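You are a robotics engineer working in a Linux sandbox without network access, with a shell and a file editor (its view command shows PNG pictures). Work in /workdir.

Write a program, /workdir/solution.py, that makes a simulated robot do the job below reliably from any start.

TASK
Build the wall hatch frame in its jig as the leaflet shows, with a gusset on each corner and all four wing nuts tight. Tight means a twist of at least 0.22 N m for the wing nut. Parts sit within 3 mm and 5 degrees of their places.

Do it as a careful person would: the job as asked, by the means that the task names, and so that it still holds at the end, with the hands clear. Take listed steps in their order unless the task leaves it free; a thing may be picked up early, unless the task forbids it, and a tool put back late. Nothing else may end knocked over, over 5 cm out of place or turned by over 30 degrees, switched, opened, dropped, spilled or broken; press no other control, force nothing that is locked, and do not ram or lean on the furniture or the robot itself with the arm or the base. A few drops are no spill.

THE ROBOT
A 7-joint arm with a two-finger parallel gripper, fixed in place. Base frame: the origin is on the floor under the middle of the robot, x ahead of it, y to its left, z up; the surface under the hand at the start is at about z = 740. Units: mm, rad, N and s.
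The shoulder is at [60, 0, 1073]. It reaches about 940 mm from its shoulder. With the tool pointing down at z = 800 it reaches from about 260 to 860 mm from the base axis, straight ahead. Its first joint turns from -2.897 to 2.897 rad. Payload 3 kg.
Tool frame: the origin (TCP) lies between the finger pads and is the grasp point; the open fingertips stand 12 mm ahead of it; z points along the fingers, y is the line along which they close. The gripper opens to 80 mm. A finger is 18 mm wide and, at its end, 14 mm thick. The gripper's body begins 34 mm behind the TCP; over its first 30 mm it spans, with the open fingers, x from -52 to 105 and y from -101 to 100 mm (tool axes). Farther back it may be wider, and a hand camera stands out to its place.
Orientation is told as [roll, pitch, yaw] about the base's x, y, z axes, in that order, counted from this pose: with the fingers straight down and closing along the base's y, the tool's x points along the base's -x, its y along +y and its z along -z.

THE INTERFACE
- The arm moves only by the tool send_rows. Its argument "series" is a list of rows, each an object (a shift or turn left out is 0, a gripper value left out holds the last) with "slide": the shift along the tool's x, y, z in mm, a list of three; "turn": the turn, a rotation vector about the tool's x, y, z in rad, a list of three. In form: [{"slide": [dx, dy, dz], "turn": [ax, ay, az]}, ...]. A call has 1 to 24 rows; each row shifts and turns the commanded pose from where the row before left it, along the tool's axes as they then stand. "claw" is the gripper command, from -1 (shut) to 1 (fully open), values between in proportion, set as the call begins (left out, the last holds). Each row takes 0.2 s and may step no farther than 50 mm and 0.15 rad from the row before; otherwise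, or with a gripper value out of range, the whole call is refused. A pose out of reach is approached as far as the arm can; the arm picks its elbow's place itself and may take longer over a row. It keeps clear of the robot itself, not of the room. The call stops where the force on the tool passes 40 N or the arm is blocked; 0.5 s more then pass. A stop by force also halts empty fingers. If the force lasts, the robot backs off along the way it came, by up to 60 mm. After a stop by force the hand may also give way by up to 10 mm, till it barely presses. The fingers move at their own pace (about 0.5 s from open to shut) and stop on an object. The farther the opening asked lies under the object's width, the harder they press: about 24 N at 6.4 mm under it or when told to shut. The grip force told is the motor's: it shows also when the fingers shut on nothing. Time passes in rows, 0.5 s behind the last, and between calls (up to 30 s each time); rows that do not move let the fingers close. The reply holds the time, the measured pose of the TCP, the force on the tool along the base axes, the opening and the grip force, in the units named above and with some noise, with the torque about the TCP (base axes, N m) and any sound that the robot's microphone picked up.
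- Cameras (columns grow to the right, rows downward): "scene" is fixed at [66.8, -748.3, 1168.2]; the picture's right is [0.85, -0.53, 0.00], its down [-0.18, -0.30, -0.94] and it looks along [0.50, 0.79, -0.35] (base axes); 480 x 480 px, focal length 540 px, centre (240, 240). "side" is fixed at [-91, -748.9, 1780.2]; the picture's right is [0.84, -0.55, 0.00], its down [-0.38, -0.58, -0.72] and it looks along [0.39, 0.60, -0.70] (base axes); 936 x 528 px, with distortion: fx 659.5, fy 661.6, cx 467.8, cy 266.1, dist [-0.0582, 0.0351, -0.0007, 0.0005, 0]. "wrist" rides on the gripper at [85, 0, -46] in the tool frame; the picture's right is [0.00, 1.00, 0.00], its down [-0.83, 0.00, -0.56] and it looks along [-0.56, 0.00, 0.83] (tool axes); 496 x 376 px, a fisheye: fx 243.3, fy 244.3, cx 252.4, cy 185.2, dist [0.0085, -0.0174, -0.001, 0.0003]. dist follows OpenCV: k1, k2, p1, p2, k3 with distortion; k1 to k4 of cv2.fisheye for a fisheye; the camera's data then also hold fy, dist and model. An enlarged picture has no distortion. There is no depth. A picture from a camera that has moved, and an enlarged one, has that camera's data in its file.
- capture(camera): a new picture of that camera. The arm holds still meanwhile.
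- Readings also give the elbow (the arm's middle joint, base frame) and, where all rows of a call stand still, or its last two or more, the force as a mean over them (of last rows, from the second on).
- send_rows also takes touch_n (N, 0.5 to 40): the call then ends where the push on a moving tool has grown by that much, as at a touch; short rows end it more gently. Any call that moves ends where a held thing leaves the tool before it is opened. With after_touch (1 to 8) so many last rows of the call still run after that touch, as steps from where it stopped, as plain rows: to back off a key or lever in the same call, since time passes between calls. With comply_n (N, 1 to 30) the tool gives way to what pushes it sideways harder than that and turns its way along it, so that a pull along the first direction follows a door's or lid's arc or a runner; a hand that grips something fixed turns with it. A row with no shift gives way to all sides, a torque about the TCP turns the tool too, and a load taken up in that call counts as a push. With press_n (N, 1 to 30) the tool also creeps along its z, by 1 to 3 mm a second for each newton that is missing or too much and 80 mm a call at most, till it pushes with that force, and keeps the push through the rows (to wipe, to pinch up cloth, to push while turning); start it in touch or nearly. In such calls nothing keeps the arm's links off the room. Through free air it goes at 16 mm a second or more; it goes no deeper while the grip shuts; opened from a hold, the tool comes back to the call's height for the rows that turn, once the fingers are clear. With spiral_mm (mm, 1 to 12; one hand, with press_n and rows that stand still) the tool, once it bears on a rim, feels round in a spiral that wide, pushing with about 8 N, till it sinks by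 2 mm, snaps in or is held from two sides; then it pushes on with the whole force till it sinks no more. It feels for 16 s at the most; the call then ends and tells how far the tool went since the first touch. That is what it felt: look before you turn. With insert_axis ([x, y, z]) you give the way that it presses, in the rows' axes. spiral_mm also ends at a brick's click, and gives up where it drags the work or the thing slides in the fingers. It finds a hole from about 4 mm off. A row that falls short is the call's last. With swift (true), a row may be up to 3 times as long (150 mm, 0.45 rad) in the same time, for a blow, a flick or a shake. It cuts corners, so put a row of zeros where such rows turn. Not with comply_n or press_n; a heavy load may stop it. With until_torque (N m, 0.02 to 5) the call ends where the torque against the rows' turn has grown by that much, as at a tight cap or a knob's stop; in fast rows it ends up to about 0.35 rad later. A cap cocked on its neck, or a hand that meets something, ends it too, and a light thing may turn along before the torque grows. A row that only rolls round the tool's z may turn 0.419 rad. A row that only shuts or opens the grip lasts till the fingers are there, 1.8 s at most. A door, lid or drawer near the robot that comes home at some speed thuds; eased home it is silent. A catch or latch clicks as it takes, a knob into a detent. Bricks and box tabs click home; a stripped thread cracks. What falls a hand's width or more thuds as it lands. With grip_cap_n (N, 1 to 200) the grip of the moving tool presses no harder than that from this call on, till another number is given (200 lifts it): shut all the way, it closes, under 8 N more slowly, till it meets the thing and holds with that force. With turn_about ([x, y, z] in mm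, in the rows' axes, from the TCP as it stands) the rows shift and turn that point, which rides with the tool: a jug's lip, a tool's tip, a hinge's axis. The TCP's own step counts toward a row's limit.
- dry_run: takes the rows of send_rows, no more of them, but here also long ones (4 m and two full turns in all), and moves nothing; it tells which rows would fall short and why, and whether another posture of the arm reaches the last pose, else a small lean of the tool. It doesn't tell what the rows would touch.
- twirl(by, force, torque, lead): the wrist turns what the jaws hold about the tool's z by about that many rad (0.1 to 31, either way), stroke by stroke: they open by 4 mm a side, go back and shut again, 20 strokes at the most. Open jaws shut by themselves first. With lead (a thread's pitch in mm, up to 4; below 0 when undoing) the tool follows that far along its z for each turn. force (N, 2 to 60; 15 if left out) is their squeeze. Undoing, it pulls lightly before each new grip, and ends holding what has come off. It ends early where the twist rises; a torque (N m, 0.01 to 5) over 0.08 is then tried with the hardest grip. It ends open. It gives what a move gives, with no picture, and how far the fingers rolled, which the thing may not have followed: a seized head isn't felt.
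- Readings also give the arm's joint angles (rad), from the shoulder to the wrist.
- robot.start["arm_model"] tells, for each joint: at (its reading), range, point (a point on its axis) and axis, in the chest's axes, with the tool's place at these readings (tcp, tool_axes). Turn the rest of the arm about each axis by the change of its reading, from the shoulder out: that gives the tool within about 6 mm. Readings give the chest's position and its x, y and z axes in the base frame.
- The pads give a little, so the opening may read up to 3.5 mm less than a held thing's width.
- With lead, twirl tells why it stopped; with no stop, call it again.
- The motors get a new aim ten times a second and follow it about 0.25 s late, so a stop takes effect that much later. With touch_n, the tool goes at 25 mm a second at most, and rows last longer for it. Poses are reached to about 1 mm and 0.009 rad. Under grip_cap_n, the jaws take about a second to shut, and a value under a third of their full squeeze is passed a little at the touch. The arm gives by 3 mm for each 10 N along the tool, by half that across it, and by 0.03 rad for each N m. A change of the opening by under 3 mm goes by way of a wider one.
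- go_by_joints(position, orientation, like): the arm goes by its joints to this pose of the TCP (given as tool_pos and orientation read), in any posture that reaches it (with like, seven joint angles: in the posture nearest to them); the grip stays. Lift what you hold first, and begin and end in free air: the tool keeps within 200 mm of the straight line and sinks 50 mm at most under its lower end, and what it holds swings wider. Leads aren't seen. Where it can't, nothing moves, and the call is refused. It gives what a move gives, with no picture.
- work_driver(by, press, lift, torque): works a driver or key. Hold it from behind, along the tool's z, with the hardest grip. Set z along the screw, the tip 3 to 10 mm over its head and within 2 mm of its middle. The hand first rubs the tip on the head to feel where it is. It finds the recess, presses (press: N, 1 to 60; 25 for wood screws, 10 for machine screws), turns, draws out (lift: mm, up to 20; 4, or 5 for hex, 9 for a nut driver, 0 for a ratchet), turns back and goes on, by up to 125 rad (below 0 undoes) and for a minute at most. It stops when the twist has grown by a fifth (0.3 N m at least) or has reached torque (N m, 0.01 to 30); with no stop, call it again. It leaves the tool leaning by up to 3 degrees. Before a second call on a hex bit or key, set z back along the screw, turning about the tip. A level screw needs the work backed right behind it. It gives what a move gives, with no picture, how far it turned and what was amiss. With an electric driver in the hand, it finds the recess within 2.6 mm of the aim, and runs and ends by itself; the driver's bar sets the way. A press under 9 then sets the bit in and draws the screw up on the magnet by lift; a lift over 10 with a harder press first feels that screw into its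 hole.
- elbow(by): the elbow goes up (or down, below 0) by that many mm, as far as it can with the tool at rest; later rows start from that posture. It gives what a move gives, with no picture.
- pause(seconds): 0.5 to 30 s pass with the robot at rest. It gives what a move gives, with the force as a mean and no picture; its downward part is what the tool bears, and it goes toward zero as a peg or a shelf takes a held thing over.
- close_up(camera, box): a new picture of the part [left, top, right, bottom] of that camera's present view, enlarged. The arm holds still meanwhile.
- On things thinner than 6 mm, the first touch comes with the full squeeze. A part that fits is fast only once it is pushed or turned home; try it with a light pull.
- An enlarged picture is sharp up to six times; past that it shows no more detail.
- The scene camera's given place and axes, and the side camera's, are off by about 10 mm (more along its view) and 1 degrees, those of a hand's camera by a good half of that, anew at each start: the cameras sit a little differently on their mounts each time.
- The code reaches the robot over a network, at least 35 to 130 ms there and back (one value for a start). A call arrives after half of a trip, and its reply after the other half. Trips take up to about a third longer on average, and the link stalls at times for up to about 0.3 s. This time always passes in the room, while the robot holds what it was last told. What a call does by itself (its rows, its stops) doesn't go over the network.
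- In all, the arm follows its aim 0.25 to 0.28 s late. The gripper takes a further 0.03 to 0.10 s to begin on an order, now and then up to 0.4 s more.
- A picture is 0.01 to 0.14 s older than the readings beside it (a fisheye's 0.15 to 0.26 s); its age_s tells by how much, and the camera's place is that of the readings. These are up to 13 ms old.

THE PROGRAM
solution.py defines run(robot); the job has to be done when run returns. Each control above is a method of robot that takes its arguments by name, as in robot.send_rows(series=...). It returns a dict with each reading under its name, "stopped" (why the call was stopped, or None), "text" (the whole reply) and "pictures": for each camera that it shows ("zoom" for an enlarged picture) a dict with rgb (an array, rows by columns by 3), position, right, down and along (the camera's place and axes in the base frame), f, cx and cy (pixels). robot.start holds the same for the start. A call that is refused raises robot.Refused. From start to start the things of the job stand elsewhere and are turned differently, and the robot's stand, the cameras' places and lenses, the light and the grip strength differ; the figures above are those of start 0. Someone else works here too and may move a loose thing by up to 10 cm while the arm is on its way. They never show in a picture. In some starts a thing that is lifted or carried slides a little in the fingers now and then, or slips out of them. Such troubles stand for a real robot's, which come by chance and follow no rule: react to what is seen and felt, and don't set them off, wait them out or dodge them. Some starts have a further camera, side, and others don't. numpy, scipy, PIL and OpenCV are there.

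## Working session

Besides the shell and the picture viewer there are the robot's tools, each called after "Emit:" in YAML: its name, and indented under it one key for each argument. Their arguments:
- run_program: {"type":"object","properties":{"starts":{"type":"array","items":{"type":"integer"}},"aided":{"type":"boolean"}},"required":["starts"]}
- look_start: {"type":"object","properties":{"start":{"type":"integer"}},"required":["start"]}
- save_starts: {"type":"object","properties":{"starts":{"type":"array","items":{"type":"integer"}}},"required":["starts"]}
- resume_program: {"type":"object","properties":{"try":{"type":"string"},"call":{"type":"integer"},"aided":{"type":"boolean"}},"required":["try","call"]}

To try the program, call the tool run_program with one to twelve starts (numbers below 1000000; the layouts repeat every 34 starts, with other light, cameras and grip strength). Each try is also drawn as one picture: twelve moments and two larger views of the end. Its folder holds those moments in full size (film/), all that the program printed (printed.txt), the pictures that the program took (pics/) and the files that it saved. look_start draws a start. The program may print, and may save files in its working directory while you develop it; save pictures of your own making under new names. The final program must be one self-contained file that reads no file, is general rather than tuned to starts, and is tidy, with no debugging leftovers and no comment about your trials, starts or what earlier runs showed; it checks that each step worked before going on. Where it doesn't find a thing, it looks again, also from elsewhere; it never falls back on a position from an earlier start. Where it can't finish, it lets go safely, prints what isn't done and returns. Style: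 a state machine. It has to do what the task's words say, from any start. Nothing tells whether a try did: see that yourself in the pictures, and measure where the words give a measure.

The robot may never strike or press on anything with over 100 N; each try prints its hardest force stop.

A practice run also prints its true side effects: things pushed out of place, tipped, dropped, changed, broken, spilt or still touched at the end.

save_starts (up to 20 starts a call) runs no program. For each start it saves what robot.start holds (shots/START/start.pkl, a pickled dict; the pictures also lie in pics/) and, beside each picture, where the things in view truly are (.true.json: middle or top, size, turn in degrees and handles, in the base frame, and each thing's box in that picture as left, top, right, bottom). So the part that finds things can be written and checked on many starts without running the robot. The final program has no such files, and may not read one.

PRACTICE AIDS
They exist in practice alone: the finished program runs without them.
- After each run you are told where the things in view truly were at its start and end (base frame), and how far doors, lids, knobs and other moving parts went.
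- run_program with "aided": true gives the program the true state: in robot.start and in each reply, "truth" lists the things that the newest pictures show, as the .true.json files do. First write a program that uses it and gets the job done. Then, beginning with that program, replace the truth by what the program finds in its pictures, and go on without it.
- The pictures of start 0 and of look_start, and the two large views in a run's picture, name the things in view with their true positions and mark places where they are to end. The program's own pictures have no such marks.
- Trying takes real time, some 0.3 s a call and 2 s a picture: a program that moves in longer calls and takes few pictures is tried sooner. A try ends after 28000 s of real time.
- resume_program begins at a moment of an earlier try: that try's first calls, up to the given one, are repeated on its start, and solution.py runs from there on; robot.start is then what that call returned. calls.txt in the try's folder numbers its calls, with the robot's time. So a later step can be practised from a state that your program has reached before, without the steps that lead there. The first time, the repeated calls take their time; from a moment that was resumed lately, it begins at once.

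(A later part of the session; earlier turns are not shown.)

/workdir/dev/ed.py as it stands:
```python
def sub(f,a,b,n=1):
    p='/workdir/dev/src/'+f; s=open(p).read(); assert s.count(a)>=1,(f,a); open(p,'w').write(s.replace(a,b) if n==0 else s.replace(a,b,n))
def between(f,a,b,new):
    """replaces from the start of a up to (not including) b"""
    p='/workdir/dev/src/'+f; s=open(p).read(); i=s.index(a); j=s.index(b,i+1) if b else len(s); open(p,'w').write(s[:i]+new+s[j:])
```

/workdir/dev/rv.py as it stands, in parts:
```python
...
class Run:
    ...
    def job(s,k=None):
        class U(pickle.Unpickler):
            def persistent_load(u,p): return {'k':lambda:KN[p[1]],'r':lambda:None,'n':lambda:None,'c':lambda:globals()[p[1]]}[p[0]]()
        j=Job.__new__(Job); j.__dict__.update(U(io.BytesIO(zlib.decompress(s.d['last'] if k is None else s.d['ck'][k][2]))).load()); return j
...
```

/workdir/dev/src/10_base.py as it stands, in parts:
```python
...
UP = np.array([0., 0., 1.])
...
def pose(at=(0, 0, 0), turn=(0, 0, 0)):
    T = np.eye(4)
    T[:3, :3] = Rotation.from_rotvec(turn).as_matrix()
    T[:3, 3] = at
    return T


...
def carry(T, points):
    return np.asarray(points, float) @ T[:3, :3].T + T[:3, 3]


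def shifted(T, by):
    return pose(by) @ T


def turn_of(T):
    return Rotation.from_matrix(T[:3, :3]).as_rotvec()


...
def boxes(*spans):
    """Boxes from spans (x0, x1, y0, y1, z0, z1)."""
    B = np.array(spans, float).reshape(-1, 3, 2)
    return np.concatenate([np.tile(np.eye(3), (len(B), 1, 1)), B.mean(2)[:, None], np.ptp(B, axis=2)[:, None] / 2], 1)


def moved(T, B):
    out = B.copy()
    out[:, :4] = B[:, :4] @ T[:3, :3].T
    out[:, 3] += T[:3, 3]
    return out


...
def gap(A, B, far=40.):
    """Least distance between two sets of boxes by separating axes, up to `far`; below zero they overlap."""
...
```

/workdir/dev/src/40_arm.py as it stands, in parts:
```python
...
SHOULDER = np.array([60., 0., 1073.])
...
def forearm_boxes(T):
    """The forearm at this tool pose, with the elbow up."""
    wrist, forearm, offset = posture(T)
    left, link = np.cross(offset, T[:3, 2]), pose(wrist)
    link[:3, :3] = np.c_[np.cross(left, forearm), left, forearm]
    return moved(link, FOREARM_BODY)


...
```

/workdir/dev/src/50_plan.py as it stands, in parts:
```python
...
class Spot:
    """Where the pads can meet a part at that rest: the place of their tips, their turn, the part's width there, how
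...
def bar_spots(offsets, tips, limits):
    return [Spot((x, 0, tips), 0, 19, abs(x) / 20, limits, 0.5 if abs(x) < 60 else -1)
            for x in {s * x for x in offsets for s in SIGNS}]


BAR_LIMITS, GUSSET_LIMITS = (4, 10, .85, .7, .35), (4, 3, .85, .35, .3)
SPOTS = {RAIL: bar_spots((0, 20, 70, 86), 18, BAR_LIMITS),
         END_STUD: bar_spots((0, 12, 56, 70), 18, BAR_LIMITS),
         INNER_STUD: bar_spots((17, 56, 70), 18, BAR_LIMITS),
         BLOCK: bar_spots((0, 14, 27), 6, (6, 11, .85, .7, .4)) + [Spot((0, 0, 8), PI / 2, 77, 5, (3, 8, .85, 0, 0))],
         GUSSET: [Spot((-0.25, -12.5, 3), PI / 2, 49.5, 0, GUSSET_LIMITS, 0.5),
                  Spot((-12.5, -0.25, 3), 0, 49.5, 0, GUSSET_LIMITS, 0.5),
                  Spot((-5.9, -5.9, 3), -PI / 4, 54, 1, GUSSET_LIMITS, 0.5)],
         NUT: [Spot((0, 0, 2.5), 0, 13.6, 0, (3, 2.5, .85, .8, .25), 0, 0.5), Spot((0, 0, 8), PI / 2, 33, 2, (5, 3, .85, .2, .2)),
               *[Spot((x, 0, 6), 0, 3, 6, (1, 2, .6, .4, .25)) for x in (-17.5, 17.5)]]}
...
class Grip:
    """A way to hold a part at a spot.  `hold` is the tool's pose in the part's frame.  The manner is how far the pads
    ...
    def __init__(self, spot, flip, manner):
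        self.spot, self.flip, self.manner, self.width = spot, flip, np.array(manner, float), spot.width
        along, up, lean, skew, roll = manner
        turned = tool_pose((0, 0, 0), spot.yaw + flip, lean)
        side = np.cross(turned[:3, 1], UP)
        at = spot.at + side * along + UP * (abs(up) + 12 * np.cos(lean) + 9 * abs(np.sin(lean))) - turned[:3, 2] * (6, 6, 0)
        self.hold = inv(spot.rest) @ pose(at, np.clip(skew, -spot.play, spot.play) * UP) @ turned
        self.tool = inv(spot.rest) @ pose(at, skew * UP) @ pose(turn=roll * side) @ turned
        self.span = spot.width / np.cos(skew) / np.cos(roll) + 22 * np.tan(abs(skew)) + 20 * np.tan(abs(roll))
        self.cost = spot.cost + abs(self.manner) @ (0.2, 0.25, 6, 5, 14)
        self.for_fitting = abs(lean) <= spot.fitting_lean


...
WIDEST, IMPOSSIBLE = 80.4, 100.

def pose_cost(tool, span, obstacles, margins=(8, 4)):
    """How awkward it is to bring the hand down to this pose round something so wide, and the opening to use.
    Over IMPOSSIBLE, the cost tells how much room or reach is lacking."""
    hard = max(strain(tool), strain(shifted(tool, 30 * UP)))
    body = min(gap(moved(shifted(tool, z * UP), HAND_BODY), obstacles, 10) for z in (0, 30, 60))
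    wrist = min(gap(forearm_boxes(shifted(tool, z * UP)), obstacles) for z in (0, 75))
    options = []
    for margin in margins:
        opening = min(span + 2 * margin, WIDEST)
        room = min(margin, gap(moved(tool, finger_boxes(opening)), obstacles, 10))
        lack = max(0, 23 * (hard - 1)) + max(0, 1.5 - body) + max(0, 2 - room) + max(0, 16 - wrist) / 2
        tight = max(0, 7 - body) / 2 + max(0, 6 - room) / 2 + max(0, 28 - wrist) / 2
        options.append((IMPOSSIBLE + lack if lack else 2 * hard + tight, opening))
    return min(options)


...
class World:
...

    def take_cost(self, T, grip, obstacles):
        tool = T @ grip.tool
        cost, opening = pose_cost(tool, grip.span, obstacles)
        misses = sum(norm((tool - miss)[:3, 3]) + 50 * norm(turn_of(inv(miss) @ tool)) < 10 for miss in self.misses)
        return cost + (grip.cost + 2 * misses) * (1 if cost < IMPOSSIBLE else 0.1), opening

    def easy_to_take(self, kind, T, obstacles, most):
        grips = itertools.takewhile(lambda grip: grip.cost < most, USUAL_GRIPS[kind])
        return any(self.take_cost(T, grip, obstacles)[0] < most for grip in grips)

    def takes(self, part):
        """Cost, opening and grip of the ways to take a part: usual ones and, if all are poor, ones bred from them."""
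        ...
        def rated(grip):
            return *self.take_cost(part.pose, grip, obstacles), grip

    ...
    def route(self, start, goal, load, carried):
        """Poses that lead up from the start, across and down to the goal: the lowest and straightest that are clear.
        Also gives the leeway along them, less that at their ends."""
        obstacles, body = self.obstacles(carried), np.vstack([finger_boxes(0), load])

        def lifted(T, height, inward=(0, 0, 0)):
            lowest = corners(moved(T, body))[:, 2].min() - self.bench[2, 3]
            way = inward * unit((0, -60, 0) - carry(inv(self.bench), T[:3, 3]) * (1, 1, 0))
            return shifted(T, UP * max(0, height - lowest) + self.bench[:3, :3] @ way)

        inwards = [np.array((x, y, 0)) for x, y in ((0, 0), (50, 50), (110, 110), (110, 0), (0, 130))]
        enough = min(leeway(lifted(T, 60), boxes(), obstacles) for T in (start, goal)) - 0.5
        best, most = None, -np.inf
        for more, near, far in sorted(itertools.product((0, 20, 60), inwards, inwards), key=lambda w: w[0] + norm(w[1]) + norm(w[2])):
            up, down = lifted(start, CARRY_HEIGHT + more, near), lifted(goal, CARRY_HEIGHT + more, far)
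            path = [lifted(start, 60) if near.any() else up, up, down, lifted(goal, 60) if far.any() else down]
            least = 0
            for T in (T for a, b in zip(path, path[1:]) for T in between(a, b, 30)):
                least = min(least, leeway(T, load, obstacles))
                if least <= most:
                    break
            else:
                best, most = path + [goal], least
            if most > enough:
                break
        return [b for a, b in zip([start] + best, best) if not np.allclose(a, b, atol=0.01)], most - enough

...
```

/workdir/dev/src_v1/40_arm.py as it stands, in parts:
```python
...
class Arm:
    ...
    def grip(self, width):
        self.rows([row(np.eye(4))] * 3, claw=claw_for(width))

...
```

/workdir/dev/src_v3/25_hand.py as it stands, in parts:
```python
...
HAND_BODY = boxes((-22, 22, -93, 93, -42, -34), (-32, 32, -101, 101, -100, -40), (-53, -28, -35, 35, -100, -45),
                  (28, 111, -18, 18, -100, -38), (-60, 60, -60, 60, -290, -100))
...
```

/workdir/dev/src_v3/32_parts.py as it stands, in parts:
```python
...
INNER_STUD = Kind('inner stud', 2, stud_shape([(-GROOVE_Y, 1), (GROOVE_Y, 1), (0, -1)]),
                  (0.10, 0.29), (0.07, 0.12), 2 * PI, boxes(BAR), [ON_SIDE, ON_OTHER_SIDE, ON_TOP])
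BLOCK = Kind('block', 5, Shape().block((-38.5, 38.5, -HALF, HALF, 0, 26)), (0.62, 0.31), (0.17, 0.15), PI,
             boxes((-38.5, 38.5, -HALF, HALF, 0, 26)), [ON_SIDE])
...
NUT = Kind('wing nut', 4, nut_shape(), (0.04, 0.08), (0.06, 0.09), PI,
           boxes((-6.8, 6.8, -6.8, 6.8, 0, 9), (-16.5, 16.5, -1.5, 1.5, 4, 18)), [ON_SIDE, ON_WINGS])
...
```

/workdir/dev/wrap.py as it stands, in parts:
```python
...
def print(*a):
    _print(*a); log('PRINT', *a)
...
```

View /workdir/dev/m.png

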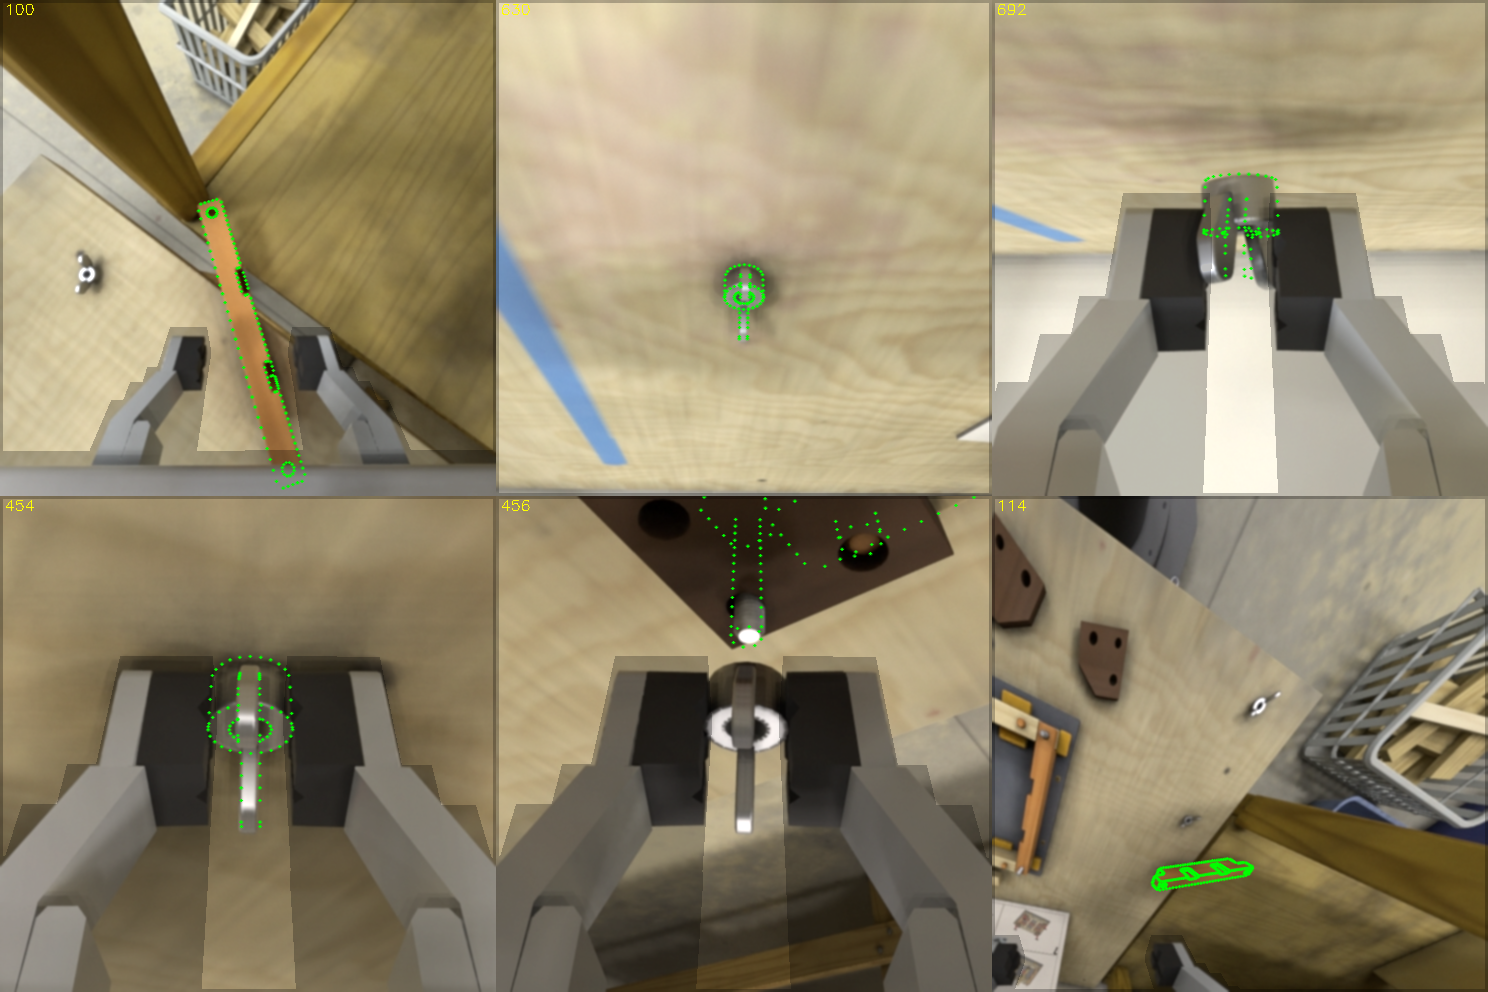

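```bash
cd /workdir/dev; export OMP_NUM_THREADS=1 OPENBLAS_NUM_THREADS=1; python3 - <<'E'
from ed import *
# an empty path
sub('50_plan.py',"""        return [b for a, b in zip([start] + best, best) if not np.allclose(a, b, atol=0.01)], most - enough""",
"""        return [b for a, b in zip([start] + best, best) if not np.allclose(a, b, atol=0.01)] or [goal], most - enough""")
# the pad's lowest corner over the spot
sub('50_plan.py',"""        at = spot.at + side * along + UP * (abs(up) + 12 * np.cos(lean) + 9 * abs(np.sin(lean))) - turned[:3, 2] * (6, 6, 0)
""","""        lowest = turned[:3, :3] @ (9 * np.clip(-2 * lean, -1, 1), 0, 12)          # toward the pads' lowest corner
        at = spot.at + side * along + UP * (abs(up) + 12 * np.cos(lean) + 9 * abs(np.sin(lean))) - lowest * (1, 1, 0)
""")
sub('50_plan.py',"Spot((0, 0, 2.5), 0, 13.6, 0, (3, 2.5, .85, .8, .25), 0, 0.5)","Spot((0, 0, 2.5), 0, 13.6, 0, (2.5, 0.5, .85, .8, .25), 0, 0.5)")
sub('50_plan.py',"INNER_STUD: bar_spots((17, 56, 70), 18, BAR_LIMITS),","INNER_STUD: bar_spots([17], 18, (1, 10, .85, .3, .35)) + bar_spots((56, 70), 18, BAR_LIMITS),")
sub('50_plan.py',"(6, 11, .85, .7, .4))","(6, 11, .85, .7, .5))")
sub('50_plan.py',"""    def take_cost(self, T, grip, obstacles):
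        tool = T @ grip.tool
        cost, opening = pose_cost(tool, grip.span, obstacles)
        misses = sum(norm((tool - miss)[:3, 3]) + 50 * norm(turn_of(inv(miss) @ tool)) < 10 for miss in self.misses)
        return cost + (grip.cost + 2 * misses) * (1 if cost < IMPOSSIBLE else 0.1), opening
""",'''    def take_cost(self, kind, T, grip, obstacles):
        """Cost and opening of a grip on a part at T.  It costs more if it has failed, or if it swings the part into something."""
        tool = T @ grip.tool
        cost, opening = pose_cost(tool, grip.span, obstacles, load=moved(T, kind.bulk))
        misses = sum(norm((tool - miss)[:3, 3]) + 50 * norm(turn_of(inv(miss) @ tool)) < 20 for miss in self.misses)
        swung = gap(moved(shifted(tool @ inv(grip.hold), 5 * UP), kind.bulk), obstacles, 1) if grip.manner[3] else 1
        return cost + (grip.cost + 2 * misses + min(1 - swung, 12)) * (1 if cost < IMPOSSIBLE else 0.1), opening
''')
sub('50_plan.py',"self.take_cost(T, grip, obstacles)[0] < most","self.take_cost(kind, T, grip, obstacles)[0] < most")
sub('50_plan.py',"self.take_cost(part.pose, grip, obstacles)","self.take_cost(part.kind, part.pose, grip, obstacles)",0)
sub('50_plan.py',"def pose_cost(tool, span, obstacles, margins=(8, 4)):","def pose_cost(tool, span, obstacles, margins=(8, 4), load=boxes()):")
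sub('50_plan.py',"""    wrist = min(gap(forearm_boxes(""","""    body = min(body, gap(moved(tool, HAND_BODY), load, 10))
    wrist = min(gap(forearm_boxes(""")
E
cat > e4.py <<'E'
from a8b import *
for lean in (-.8,-.43,-.25,0,.25,.43,.8):
    g=Grip(SPOTS[NUT][0],0,(0,0,lean,0,0)); c=carry(g.tool,[(9,0,12),(-9,0,12)]); print(lean,c[:,[0,2]].round(1).tolist())
for run,sel in (('029_start21',lambda p,l:(p.kind is INNER_STUD and l[1,3]>140) or (p.kind is BLOCK and norm(p.pose[:2,3]-SHOULDER[:2])>800)),('029_start23',lambda p,l:l[0,3]<-400 or p.kind is NUT and l[1,3]>150)):
  R=Run(run); W=R.job(2).world; B=inv(W.bench)
  for p in W.parts:
    l=B@p.pose
    if sel(p,l):
        print(p.kind.name,l[:3,3].round()); t=time.time()
        for c,o,g in W.takes(p)[:4]: print('  ',round(c,1),round(o),g.spot.at,g.flip,g.manner.round(2))
        print(round(time.time()-t))
E
python3 e4.py; ./lg.sh 026_start16 | sed -n '/^15: /,/^18: /p' | cut -c1-200 | grep -v "^ 1[01][0-9] .*claw=1"
```

```text
-0.8 [[0.0, 2.5], [12.5, 15.4]]
-0.43 [[-1.1, 2.5], [15.2, 10.0]]
-0.25 [[-4.4, 2.5], [13.1, 7.0]]
0 [[-9.0, 2.5], [9.0, 2.5]]
0.25 [[-13.1, 7.0], [4.4, 2.5]]
0.43 [[-15.2, 10.0], [1.1, 2.5]]
0.8 [[-12.5, 15.4], [0.0, 2.5]]
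block [421. 202.  -0.]
9
inner stud [-24. 156.  -0.]
   4.7 40 (17, 0, 18) 0 [ 0.01  0.15  0.04 -0.   -0.22]
   4.8 41 (-17, 0, 18) 0 [-0.08  0.35  0.02 -0.   -0.25]
8
end stud [-418.   13.    0.]
   6.6 40 (56, 0, 18) 0 [ 0.04  0.    0.45 -0.21  0.  ]
   6.6 40 (56, 0, 18) 3.141592653589793 [-0.2   0.1  -0.44 -0.18 -0.01]
9
wing nut [312. 196.  -0.]
   7.9 35 (0, 0, 2.5) 3.141592653589793 [ 0.19 -0.44  0.36 -0.22 -0.  ]
   10.0 19 (-17.5, 0, 6) 0 [-0.7  -1.83 -0.27 -0.   -0.  ]
6
15: approach @94 rail [-2.0 18.7 11.3] -> [-2.1 28.2 -.0] TIP grip [.0 -20.3 43.2] w0 [.00] open 80 cost 1.0
 95 claw=1.0 [-2.1 -25.3 87.7] o[-.037 .005 -3.133] F[.2 -.1 -.6] M[-.02 -.03 -.02] w79.8 
 fit rail view 96 0.74 moved [-.18 -.00 .10] [.000 .001 .000] at [-1.81 18.61 11.29] -3.134
16: tip_up @96 
 97 touch_n=4 [-1.9 -24.7 38.0] o[-.002 -.009 -3.131] F[-.0 .1 .3] M[.00 .04 .01] w79.8 
 98 touch_n=2.5 [-2.4 -23.8 31.1] o[-.003 -.007 -3.131] F[-.4 -.2 .5] M[.02 -.02 -.02] w79.8 row 6: TOUCH 
 99 [-1.3 -.8 20.4] o[.002 .000 -3.131] F[.2 -.0 .4] M[-.02 .00 -.01] w79.8 
 100 [-1.7 -.5 79.4] o[.002 .000 -3.131] F[.2 .1 .0] M[.02 .00 .00] w79.8 
17: search @100 
 117 [-59.0 19.6 268.3] o[.003 .007 1.847] F[.1 .2 -.1] M[-.01 .02 .02] w79.8 
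 119 [100.4 28.0 274.1] o[.005 .060 1.547] F[-.2 -.2 -.1] M[-.05 .02 -.01] w79.8 
 121 [-96.8 -118.9 297.3] o[-.007 .440 2.000] F[-.2 .2 .1] M[-.02 .00 -.02] w79.8 
 stray rail [-1 7 10] y3.14 p-0.00 r-1.61 m0.68 flat v118
 cpu 86
18: choose @122 
```

```bash
cd /workdir/dev; ls; wc -l src/*; cat src/10_base.py src/20_shapes.py src/25_hand.py
```

```text
a1.py
a2.py
a3.py
a4.py
a5.py
a5.txt
a6.py
a7.py
a8.py
a8b.py
a9.py
b1.py
b2.py
b3.py
b4.py
b5.py
b6.py
b7.py
b8.py
build.py
c1.py
c2.py
c3.py
c4.py
c5.py
cal0.npy
chk.py
d1.py
d2.py
d3.py
d4.py
d5.py
d6.py
e1.py
e2.py
e3.py
e4.py
e5.py
ed.py
fk.py
g0.py
g1.py
g2.py
g3.py
g4.py
g5.py
j1.py
j2.py
jig0.pkl
jigs.pkl
l0.png
l13.png
l9.png
layouts.pkl
lg.sh
lib0.py
m.png
m2.png
mo.py
mont.py
o1.txt
o2.txt
rv.py
sm.py
src
src_v1
src_v2
src_v3
sw.pkl
t1.py
t2.py
t3.py
t4.py
t5.py
vis0.py
vt.py
wrap.py
x1.py
x2.py
x3.py
  129 src/10_base.py
  154 src/20_shapes.py
   12 src/25_hand.py
  209 src/30_vision.py
  143 src/32_parts.py
  174 src/40_arm.py
  467 src/50_plan.py
  439 src/60_job.py
 1727 total
"""Builds the wall hatch frame in its jig.  Lengths are in mm, angles in rad; poses are 4 x 4 matrices."""
import contextlib
import copy
import itertools
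import operator
from itertools import islice

import cv2
import numpy as np
from numpy.linalg import inv, norm
from scipy.spatial.transform import Rotation

PI = np.pi
UP = np.array([0., 0., 1.])
SIGNS = (-1, 1)
first, second = operator.itemgetter(0), operator.itemgetter(1)


# ---------------------------------------------------------------- poses

def pose(at=(0, 0, 0), turn=(0, 0, 0)):
    T = np.eye(4)
    T[:3, :3] = Rotation.from_rotvec(turn).as_matrix()
    T[:3, 3] = at
    return T


def flat(x, y, z, yaw=0.):
    return pose((x, y, z), (0, 0, yaw))


def carry(T, points):
    return np.asarray(points, float) @ T[:3, :3].T + T[:3, 3]


def shifted(T, by):
    return pose(by) @ T


def turn_of(T):
    return Rotation.from_matrix(T[:3, :3]).as_rotvec()


def yaw_of(T):
    return np.arctan2(T[1, 0], T[0, 0])


def roll_of(T):
    return np.arctan2(T[2, 1], T[2, 2])


def wrap(angle, period=2 * PI):
    return (angle + period / 2) % period - period / 2


def unit(v):
    return v / (norm(v, axis=-1, keepdims=True) + 1e-12)


FINGERS_DOWN = np.diag([-1., 1., -1., 1.])


def tool_pose(at, yaw, pitch=0., roll=0.):
    T = pose(at)
    T[:3, :3] = Rotation.from_euler('xyz', [roll, pitch, yaw]).as_matrix()
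    return T @ FINGERS_DOWN


def tool_angles(T):
    """Yaw, pitch and roll of a tool pose."""
    return Rotation.from_matrix((T @ FINGERS_DOWN)[:3, :3]).as_euler('xyz')[::-1]


def robust_step(J, r, weight, scale, sigma, offset=0.):
    """Least-squares step that cancels the residuals r; those far beyond `scale` count little.
    The unknowns, now at `offset`, are expected within `sigma` of zero."""
    prior = 1 / np.square(sigma)
    x = np.zeros(J.shape[1])
    for _ in range(5):
        w = weight / (1 + ((r + J @ x) / scale) ** 2)
        x = -np.linalg.solve(J.T @ (J * w[:, None]) + np.diag(prior), J.T @ (w * r) + prior * offset)
    return x


# ---------------------------------------------------------------- boxes: rows are three axes, centre, half sizes

def boxes(*spans):
    """Boxes from spans (x0, x1, y0, y1, z0, z1)."""
    B = np.array(spans, float).reshape(-1, 3, 2)
    return np.concatenate([np.tile(np.eye(3), (len(B), 1, 1)), B.mean(2)[:, None], np.ptp(B, axis=2)[:, None] / 2], 1)


def moved(T, B):
    out = B.copy()
    out[:, :4] = B[:, :4] @ T[:3, :3].T
    out[:, 3] += T[:3, 3]
    return out


def corners(B):
    signs = np.array(list(itertools.product(SIGNS, repeat=3)))
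    return (B[:, None, 3] + (signs * B[:, None, 4]) @ B[:, :3]).reshape(-1, 3)


def gap(A, B, far=40.):
    """Least distance between two sets of boxes by separating axes, up to `far`; below zero they overlap."""
    apart = A[:, None, 3] - B[None, :, 3]
    near = (abs(np.einsum('abj,bij->abi', apart, B[:, :3])) - B[None, :, 4]).max(2) - norm(A[:, None, 4], axis=2) < far
    i, j = np.nonzero(near)
    if not len(i):
        return far
    a, b = A[i], B[j]
    cross = np.cross(a[:, :3, None], b[:, None, :3] + 1e-6 * np.array([1, 2, 3])).reshape(-1, 9, 3)
    axes = np.concatenate([a[:, :3], b[:, :3], unit(cross)], 1)
    spans = sum(abs(axes @ c[:, :3].transpose(0, 2, 1)) @ c[:, 4, :, None] for c in (a, b))
    return min(far, (abs(axes @ apart[i, j, :, None]) - spans).max(1).min())


def hidden(B, eye, points):
    """Which of the points the boxes hide from the eye."""
    if not len(B) or not len(points):
        return np.zeros(len(points), bool)
    length = norm(eye - points, axis=1, keepdims=True)
    axes = B[:, :3].reshape(-1, 3).T
    way = ((eye - points) / length @ axes).reshape(len(points), -1, 3)
    way[abs(way) < 1e-9] = 1e-9
    middle = ((B[:, :3] @ B[:, 3, :, None])[..., 0] - (points @ axes).reshape(way.shape)) / way
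    half = B[:, 4] / abs(way)
    return (np.minimum((middle + half).min(2), length) - np.maximum((middle - half).max(2), 1.5) > 0.6).any(1)


# ---------------------------------------------------------------- shapes

class Shape:
    """A thing's edges as sample points (place, direction, the two faces' normals, rounding, convex or not),
    its upright round posts, and boxes that fill it."""

    def __init__(self, pitch=4.):
        self.pitch = pitch
        self.edges = np.zeros((0, 14))
        self.posts = []
        self.solid = boxes()

    def edge(self, a, b, face1, face2, rounding=0., convex=True):
        length = norm(b - a)
        n = min(30, max(2, round(length / self.pitch)))
        margin = min(1.5 / length, 0.2)
        rows = [np.r_[a + (b - a) * f, (b - a) / length, face1, face2, rounding, convex]
                for f in margin + (1 - 2 * margin) * (np.arange(n) + .5) / n]
        self.edges = np.vstack([self.edges, rows])

    def ring(self, x, y, z, radius, facing=1, n=12, hole=True):
        for t in np.arange(n) * 2 * PI / n:
            c, s = np.cos(t), np.sin(t)
            row = np.r_[x + radius * c, y + radius * s, z, -s, c, 0, UP * facing, UP * facing if hole else (c, s, 0), 0, 1]
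            self.edges = np.vstack([self.edges, row])
        return self

    def post(self, x, y, radius, z0, z1, n=8):
        self.posts.append((x, y, radius, z0, z1))
        return self.ring(x, y, z1, radius, n=n, hole=False)

    def prism(self, outline, through, rounding=0.2):
        """A convex outline swept along the vector `through`."""
        outline, through = np.array(outline, float), np.array(through, float)
        ends = np.roll(outline, -1, 0)
        sides = unit(np.cross(ends - outline, through))
        sides *= np.sign(sides[0] @ (outline[0] - outline.mean(0)))
        for a, b, side, before in zip(outline, ends, sides, np.roll(sides, 1, 0)):
            self.edge(a, b, -unit(through), side, rounding)
            self.edge(a + through, b + through, unit(through), side, rounding)
            if side @ before < 0.8 and norm(through) > 5:
                self.edge(a, a + through, side, before, rounding)
        return self

    def block(self, span, cuts=(), rounding=0.8):
        """A box with boxes cut out of it."""
        B = np.array([span, *cuts], float).reshape(-1, 3, 2)
        grid = [np.unique(B[:, k]) for k in range(3)]
        middles = np.stack(np.meshgrid(*[(g[1:] + g[:-1]) / 2 for g in grid], indexing='ij'), -1)
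        full = np.ones(middles.shape[:3], bool)
        for cut in B[1:]:
            full &= ~((middles > cut[:, 0]) & (middles < cut[:, 1])).all(-1)
        for j, k in np.ndindex(full.shape[1:]):
            for filled, i0, i1 in runs(full[:, j, k]):
                if filled:
                    self.fill((*grid[0][[i0, i1]], *grid[1][j:j + 2], *grid[2][k:k + 2]))
        E = np.eye(3)
        for w in range(3):
            u, v = (w + 1) % 3, (w + 2) % 3
            cells = np.pad(full, 1).transpose(w, u, v)[1:-1]
            for i, j in np.ndindex(len(grid[u]), len(grid[v])):
                for around, m0, m1 in runs(map(tuple, cells[:, i:i + 2, j:j + 2].reshape(-1, 4))):
                    if sum(around) in (1, 3):
                        convex = sum(around) == 1
                        a, b = divmod(around.index(convex), 2)
                        base, out = E[u] * grid[u][i] + E[v] * grid[v][j], 1 if convex else -1
                        self.edge(base + E[w] * grid[w][m0], base + E[w] * grid[w][m1], E[u] * (1 - 2 * a) * out,
                                  E[v] * (1 - 2 * b) * out, rounding * convex, convex)
        return self

    def fill(self, *spans):
        self.solid = np.vstack([self.solid, boxes(*spans)])
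        return self

    def outline(self, eye):
        """Points and directions of the edges that face the eye, and which of them are silhouettes."""
        P, along, face1, face2, rounding, convex = np.split(self.edges, [3, 6, 9, 12, 13], 1)
        sight = unit(eye - P)
        facing = np.sort([(sight * face1).sum(1), (sight * face2).sum(1)], 0)
        shown = np.where(convex[:, 0] > 0, facing[1], facing[0]) > 0.1
        rim, between = facing[0] <= 0, face1 + face2
        grazing = unit(np.cross(along, sight))
        grazing *= np.sign((grazing * between).sum(1, keepdims=True))
        P = P + rounding * (np.where(rim[:, None], grazing, unit(between)) - between)
        found = [np.c_[P, along, rim][shown]]
        for x, y, radius, z0, z1 in self.posts:
            side = radius * unit(np.array([y - eye[1], eye[0] - x, 0]))
            found += [[np.r_[s * side + (x, y, z), UP, 1] for s in SIGNS for z in np.arange(z0 + 1, z1, 2.5)]]
        found = np.vstack(found)
        found = found[~hidden(self.solid, eye, found[:, :3])]
        return found[:, :3], found[:, 3:6], found[:, 6] > 0


def runs(values):
    """Each run of equal values, with its first index and the one past its last."""
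    start = 0
    for value, group in itertools.groupby(values):
        end = start + len(list(group))
        yield value, start, end
        start = end


PLATE, HALF, TALL = 12., 9.5, 38.            # the plate's thickness; half width and height of the frame's timber
RAIL_Y, END_X, INNER_X, GROOVE_Y, DOWEL_X = 90.5, 130.5, 43.5, 33.9, 104.5
BOLT_TOP, GUSSET_THICK = 57., 12.
GUSSET_HOLE = np.array([-15.5, -15.5, 0.])
CLEATS = np.array([(a * x, b * y, dx, dy) for a in SIGNS for b in SIGNS
                   for x, y, dx, dy in ((87, 74.5, 16, 6), (87, 106.5, 16, 6), (147.5, 90.5, 7, 12))])


def jig_shape():
    """Its origin is the middle of the plate's top."""
    shape = Shape(6).block((-160, 160, -120, 120, -PLATE, 0), rounding=0.5)
    for x, y, dx, dy in CLEATS:
        shape.block((x - dx, x + dx, y - dy, y + dy, 0, 10), rounding=1.8)
    return shape


def rail_shape():
    shape = Shape().block((-140, 140, -HALF, HALF, 0, TALL),
                          [(s * x - 10, s * x + 10, -HALF, HALF, 19, TALL) for s in SIGNS for x in (INNER_X, 130)])
    for s in SIGNS:
        shape.post(s * END_X, 0, 2.9, 21, BOLT_TOP).post(s * DOWEL_X, 0, 4, TALL, 46)
    return shape


def stud_shape(grooves, holes=()):
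    """Grooves are given as their x and the side they are on."""
    shape = Shape().block((-100, 100, -HALF, HALF, 0, TALL),
                          [(s * 90 - 10, s * 90 + 10, -HALF, HALF, 0, 19) for s in SIGNS]
                          + [(x - 10, x + 10, *sorted((side * 4.5, side * HALF)), 12, TALL) for x, side in grooves])
    for x in holes:
        shape.ring(x, 0, TALL, 3.9).ring(x, 0, 19, 3.9, -1)
    return shape


def gusset_shape():
    outline = (-25, -25), (24.5, -25), (24.5, 2), (2, 24.5), (-25, 24.5)
    shape = Shape().prism([(x, y, 0) for x, y in outline], UP * GUSSET_THICK)
    for x, y, radius in (*GUSSET_HOLE[:2], 3.8), (10.5, -15.5, 4.7), (-15.5, 10.5, 4.7):
        shape.ring(x, y, GUSSET_THICK, radius).ring(x, y, 0, radius, -1)
    return shape.fill((-24.5, 24, -24.5, 2, 0, 12), (-24.5, 2, -24.5, 24, 0, 12), (0, 13, 0, 13, 0, 12))


def nut_shape():
    shape = Shape(2.5).post(0, 0, 6.8, 0, 9, 24).ring(0, 0, 0, 6.8, -1, 24, hole=False)
    shape.ring(0, 0, 9, 3.4, n=20).ring(0, 0, 0, 3.4, -1, 20)
    for s in SIGNS:
        wing = (6.5, 4), (10, 5), (16, 11.5), (16.5, 15), (14.5, 18), (9.5, 18), (5, 9)
        shape.prism([(s * x, -1.5, z) for x, z in wing], (0, 3, 0))
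        shape.fill((*sorted((s * 8.5, s * 15)), -1.3, 1.3, 10, 17))
    return shape.fill((-5, 5, -4.5, 4.5, 0, 8.5))


def finger_boxes(width):
    """The fingers in the tool frame; they grow thicker toward the hand."""
    steps = (9, 14, -6, 12), (9, 18, -12, -6), (10.5, 22, -18, -12), (10.5, 26, -34, -18)
    return boxes(*[(-x, x, *sorted((s * width / 2, s * (width / 2 + thick))), z0, z1)
                   for s in SIGNS for x, thick, z0, z1 in steps])


HAND_BODY = boxes((-22, 22, -93, 93, -42, -34), (-32, 32, -101, 101, -100, -40), (-53, -28, -35, 35, -100, -45),
                  (28, 111, -18, 18, -100, -38), (-60, 60, -60, 60, -290, -100))
PALM = boxes((-22, 22, -93, 93, -42, -34), (-32, 32, -101, 101, -100, -42))          # what the hand camera sees of it
```

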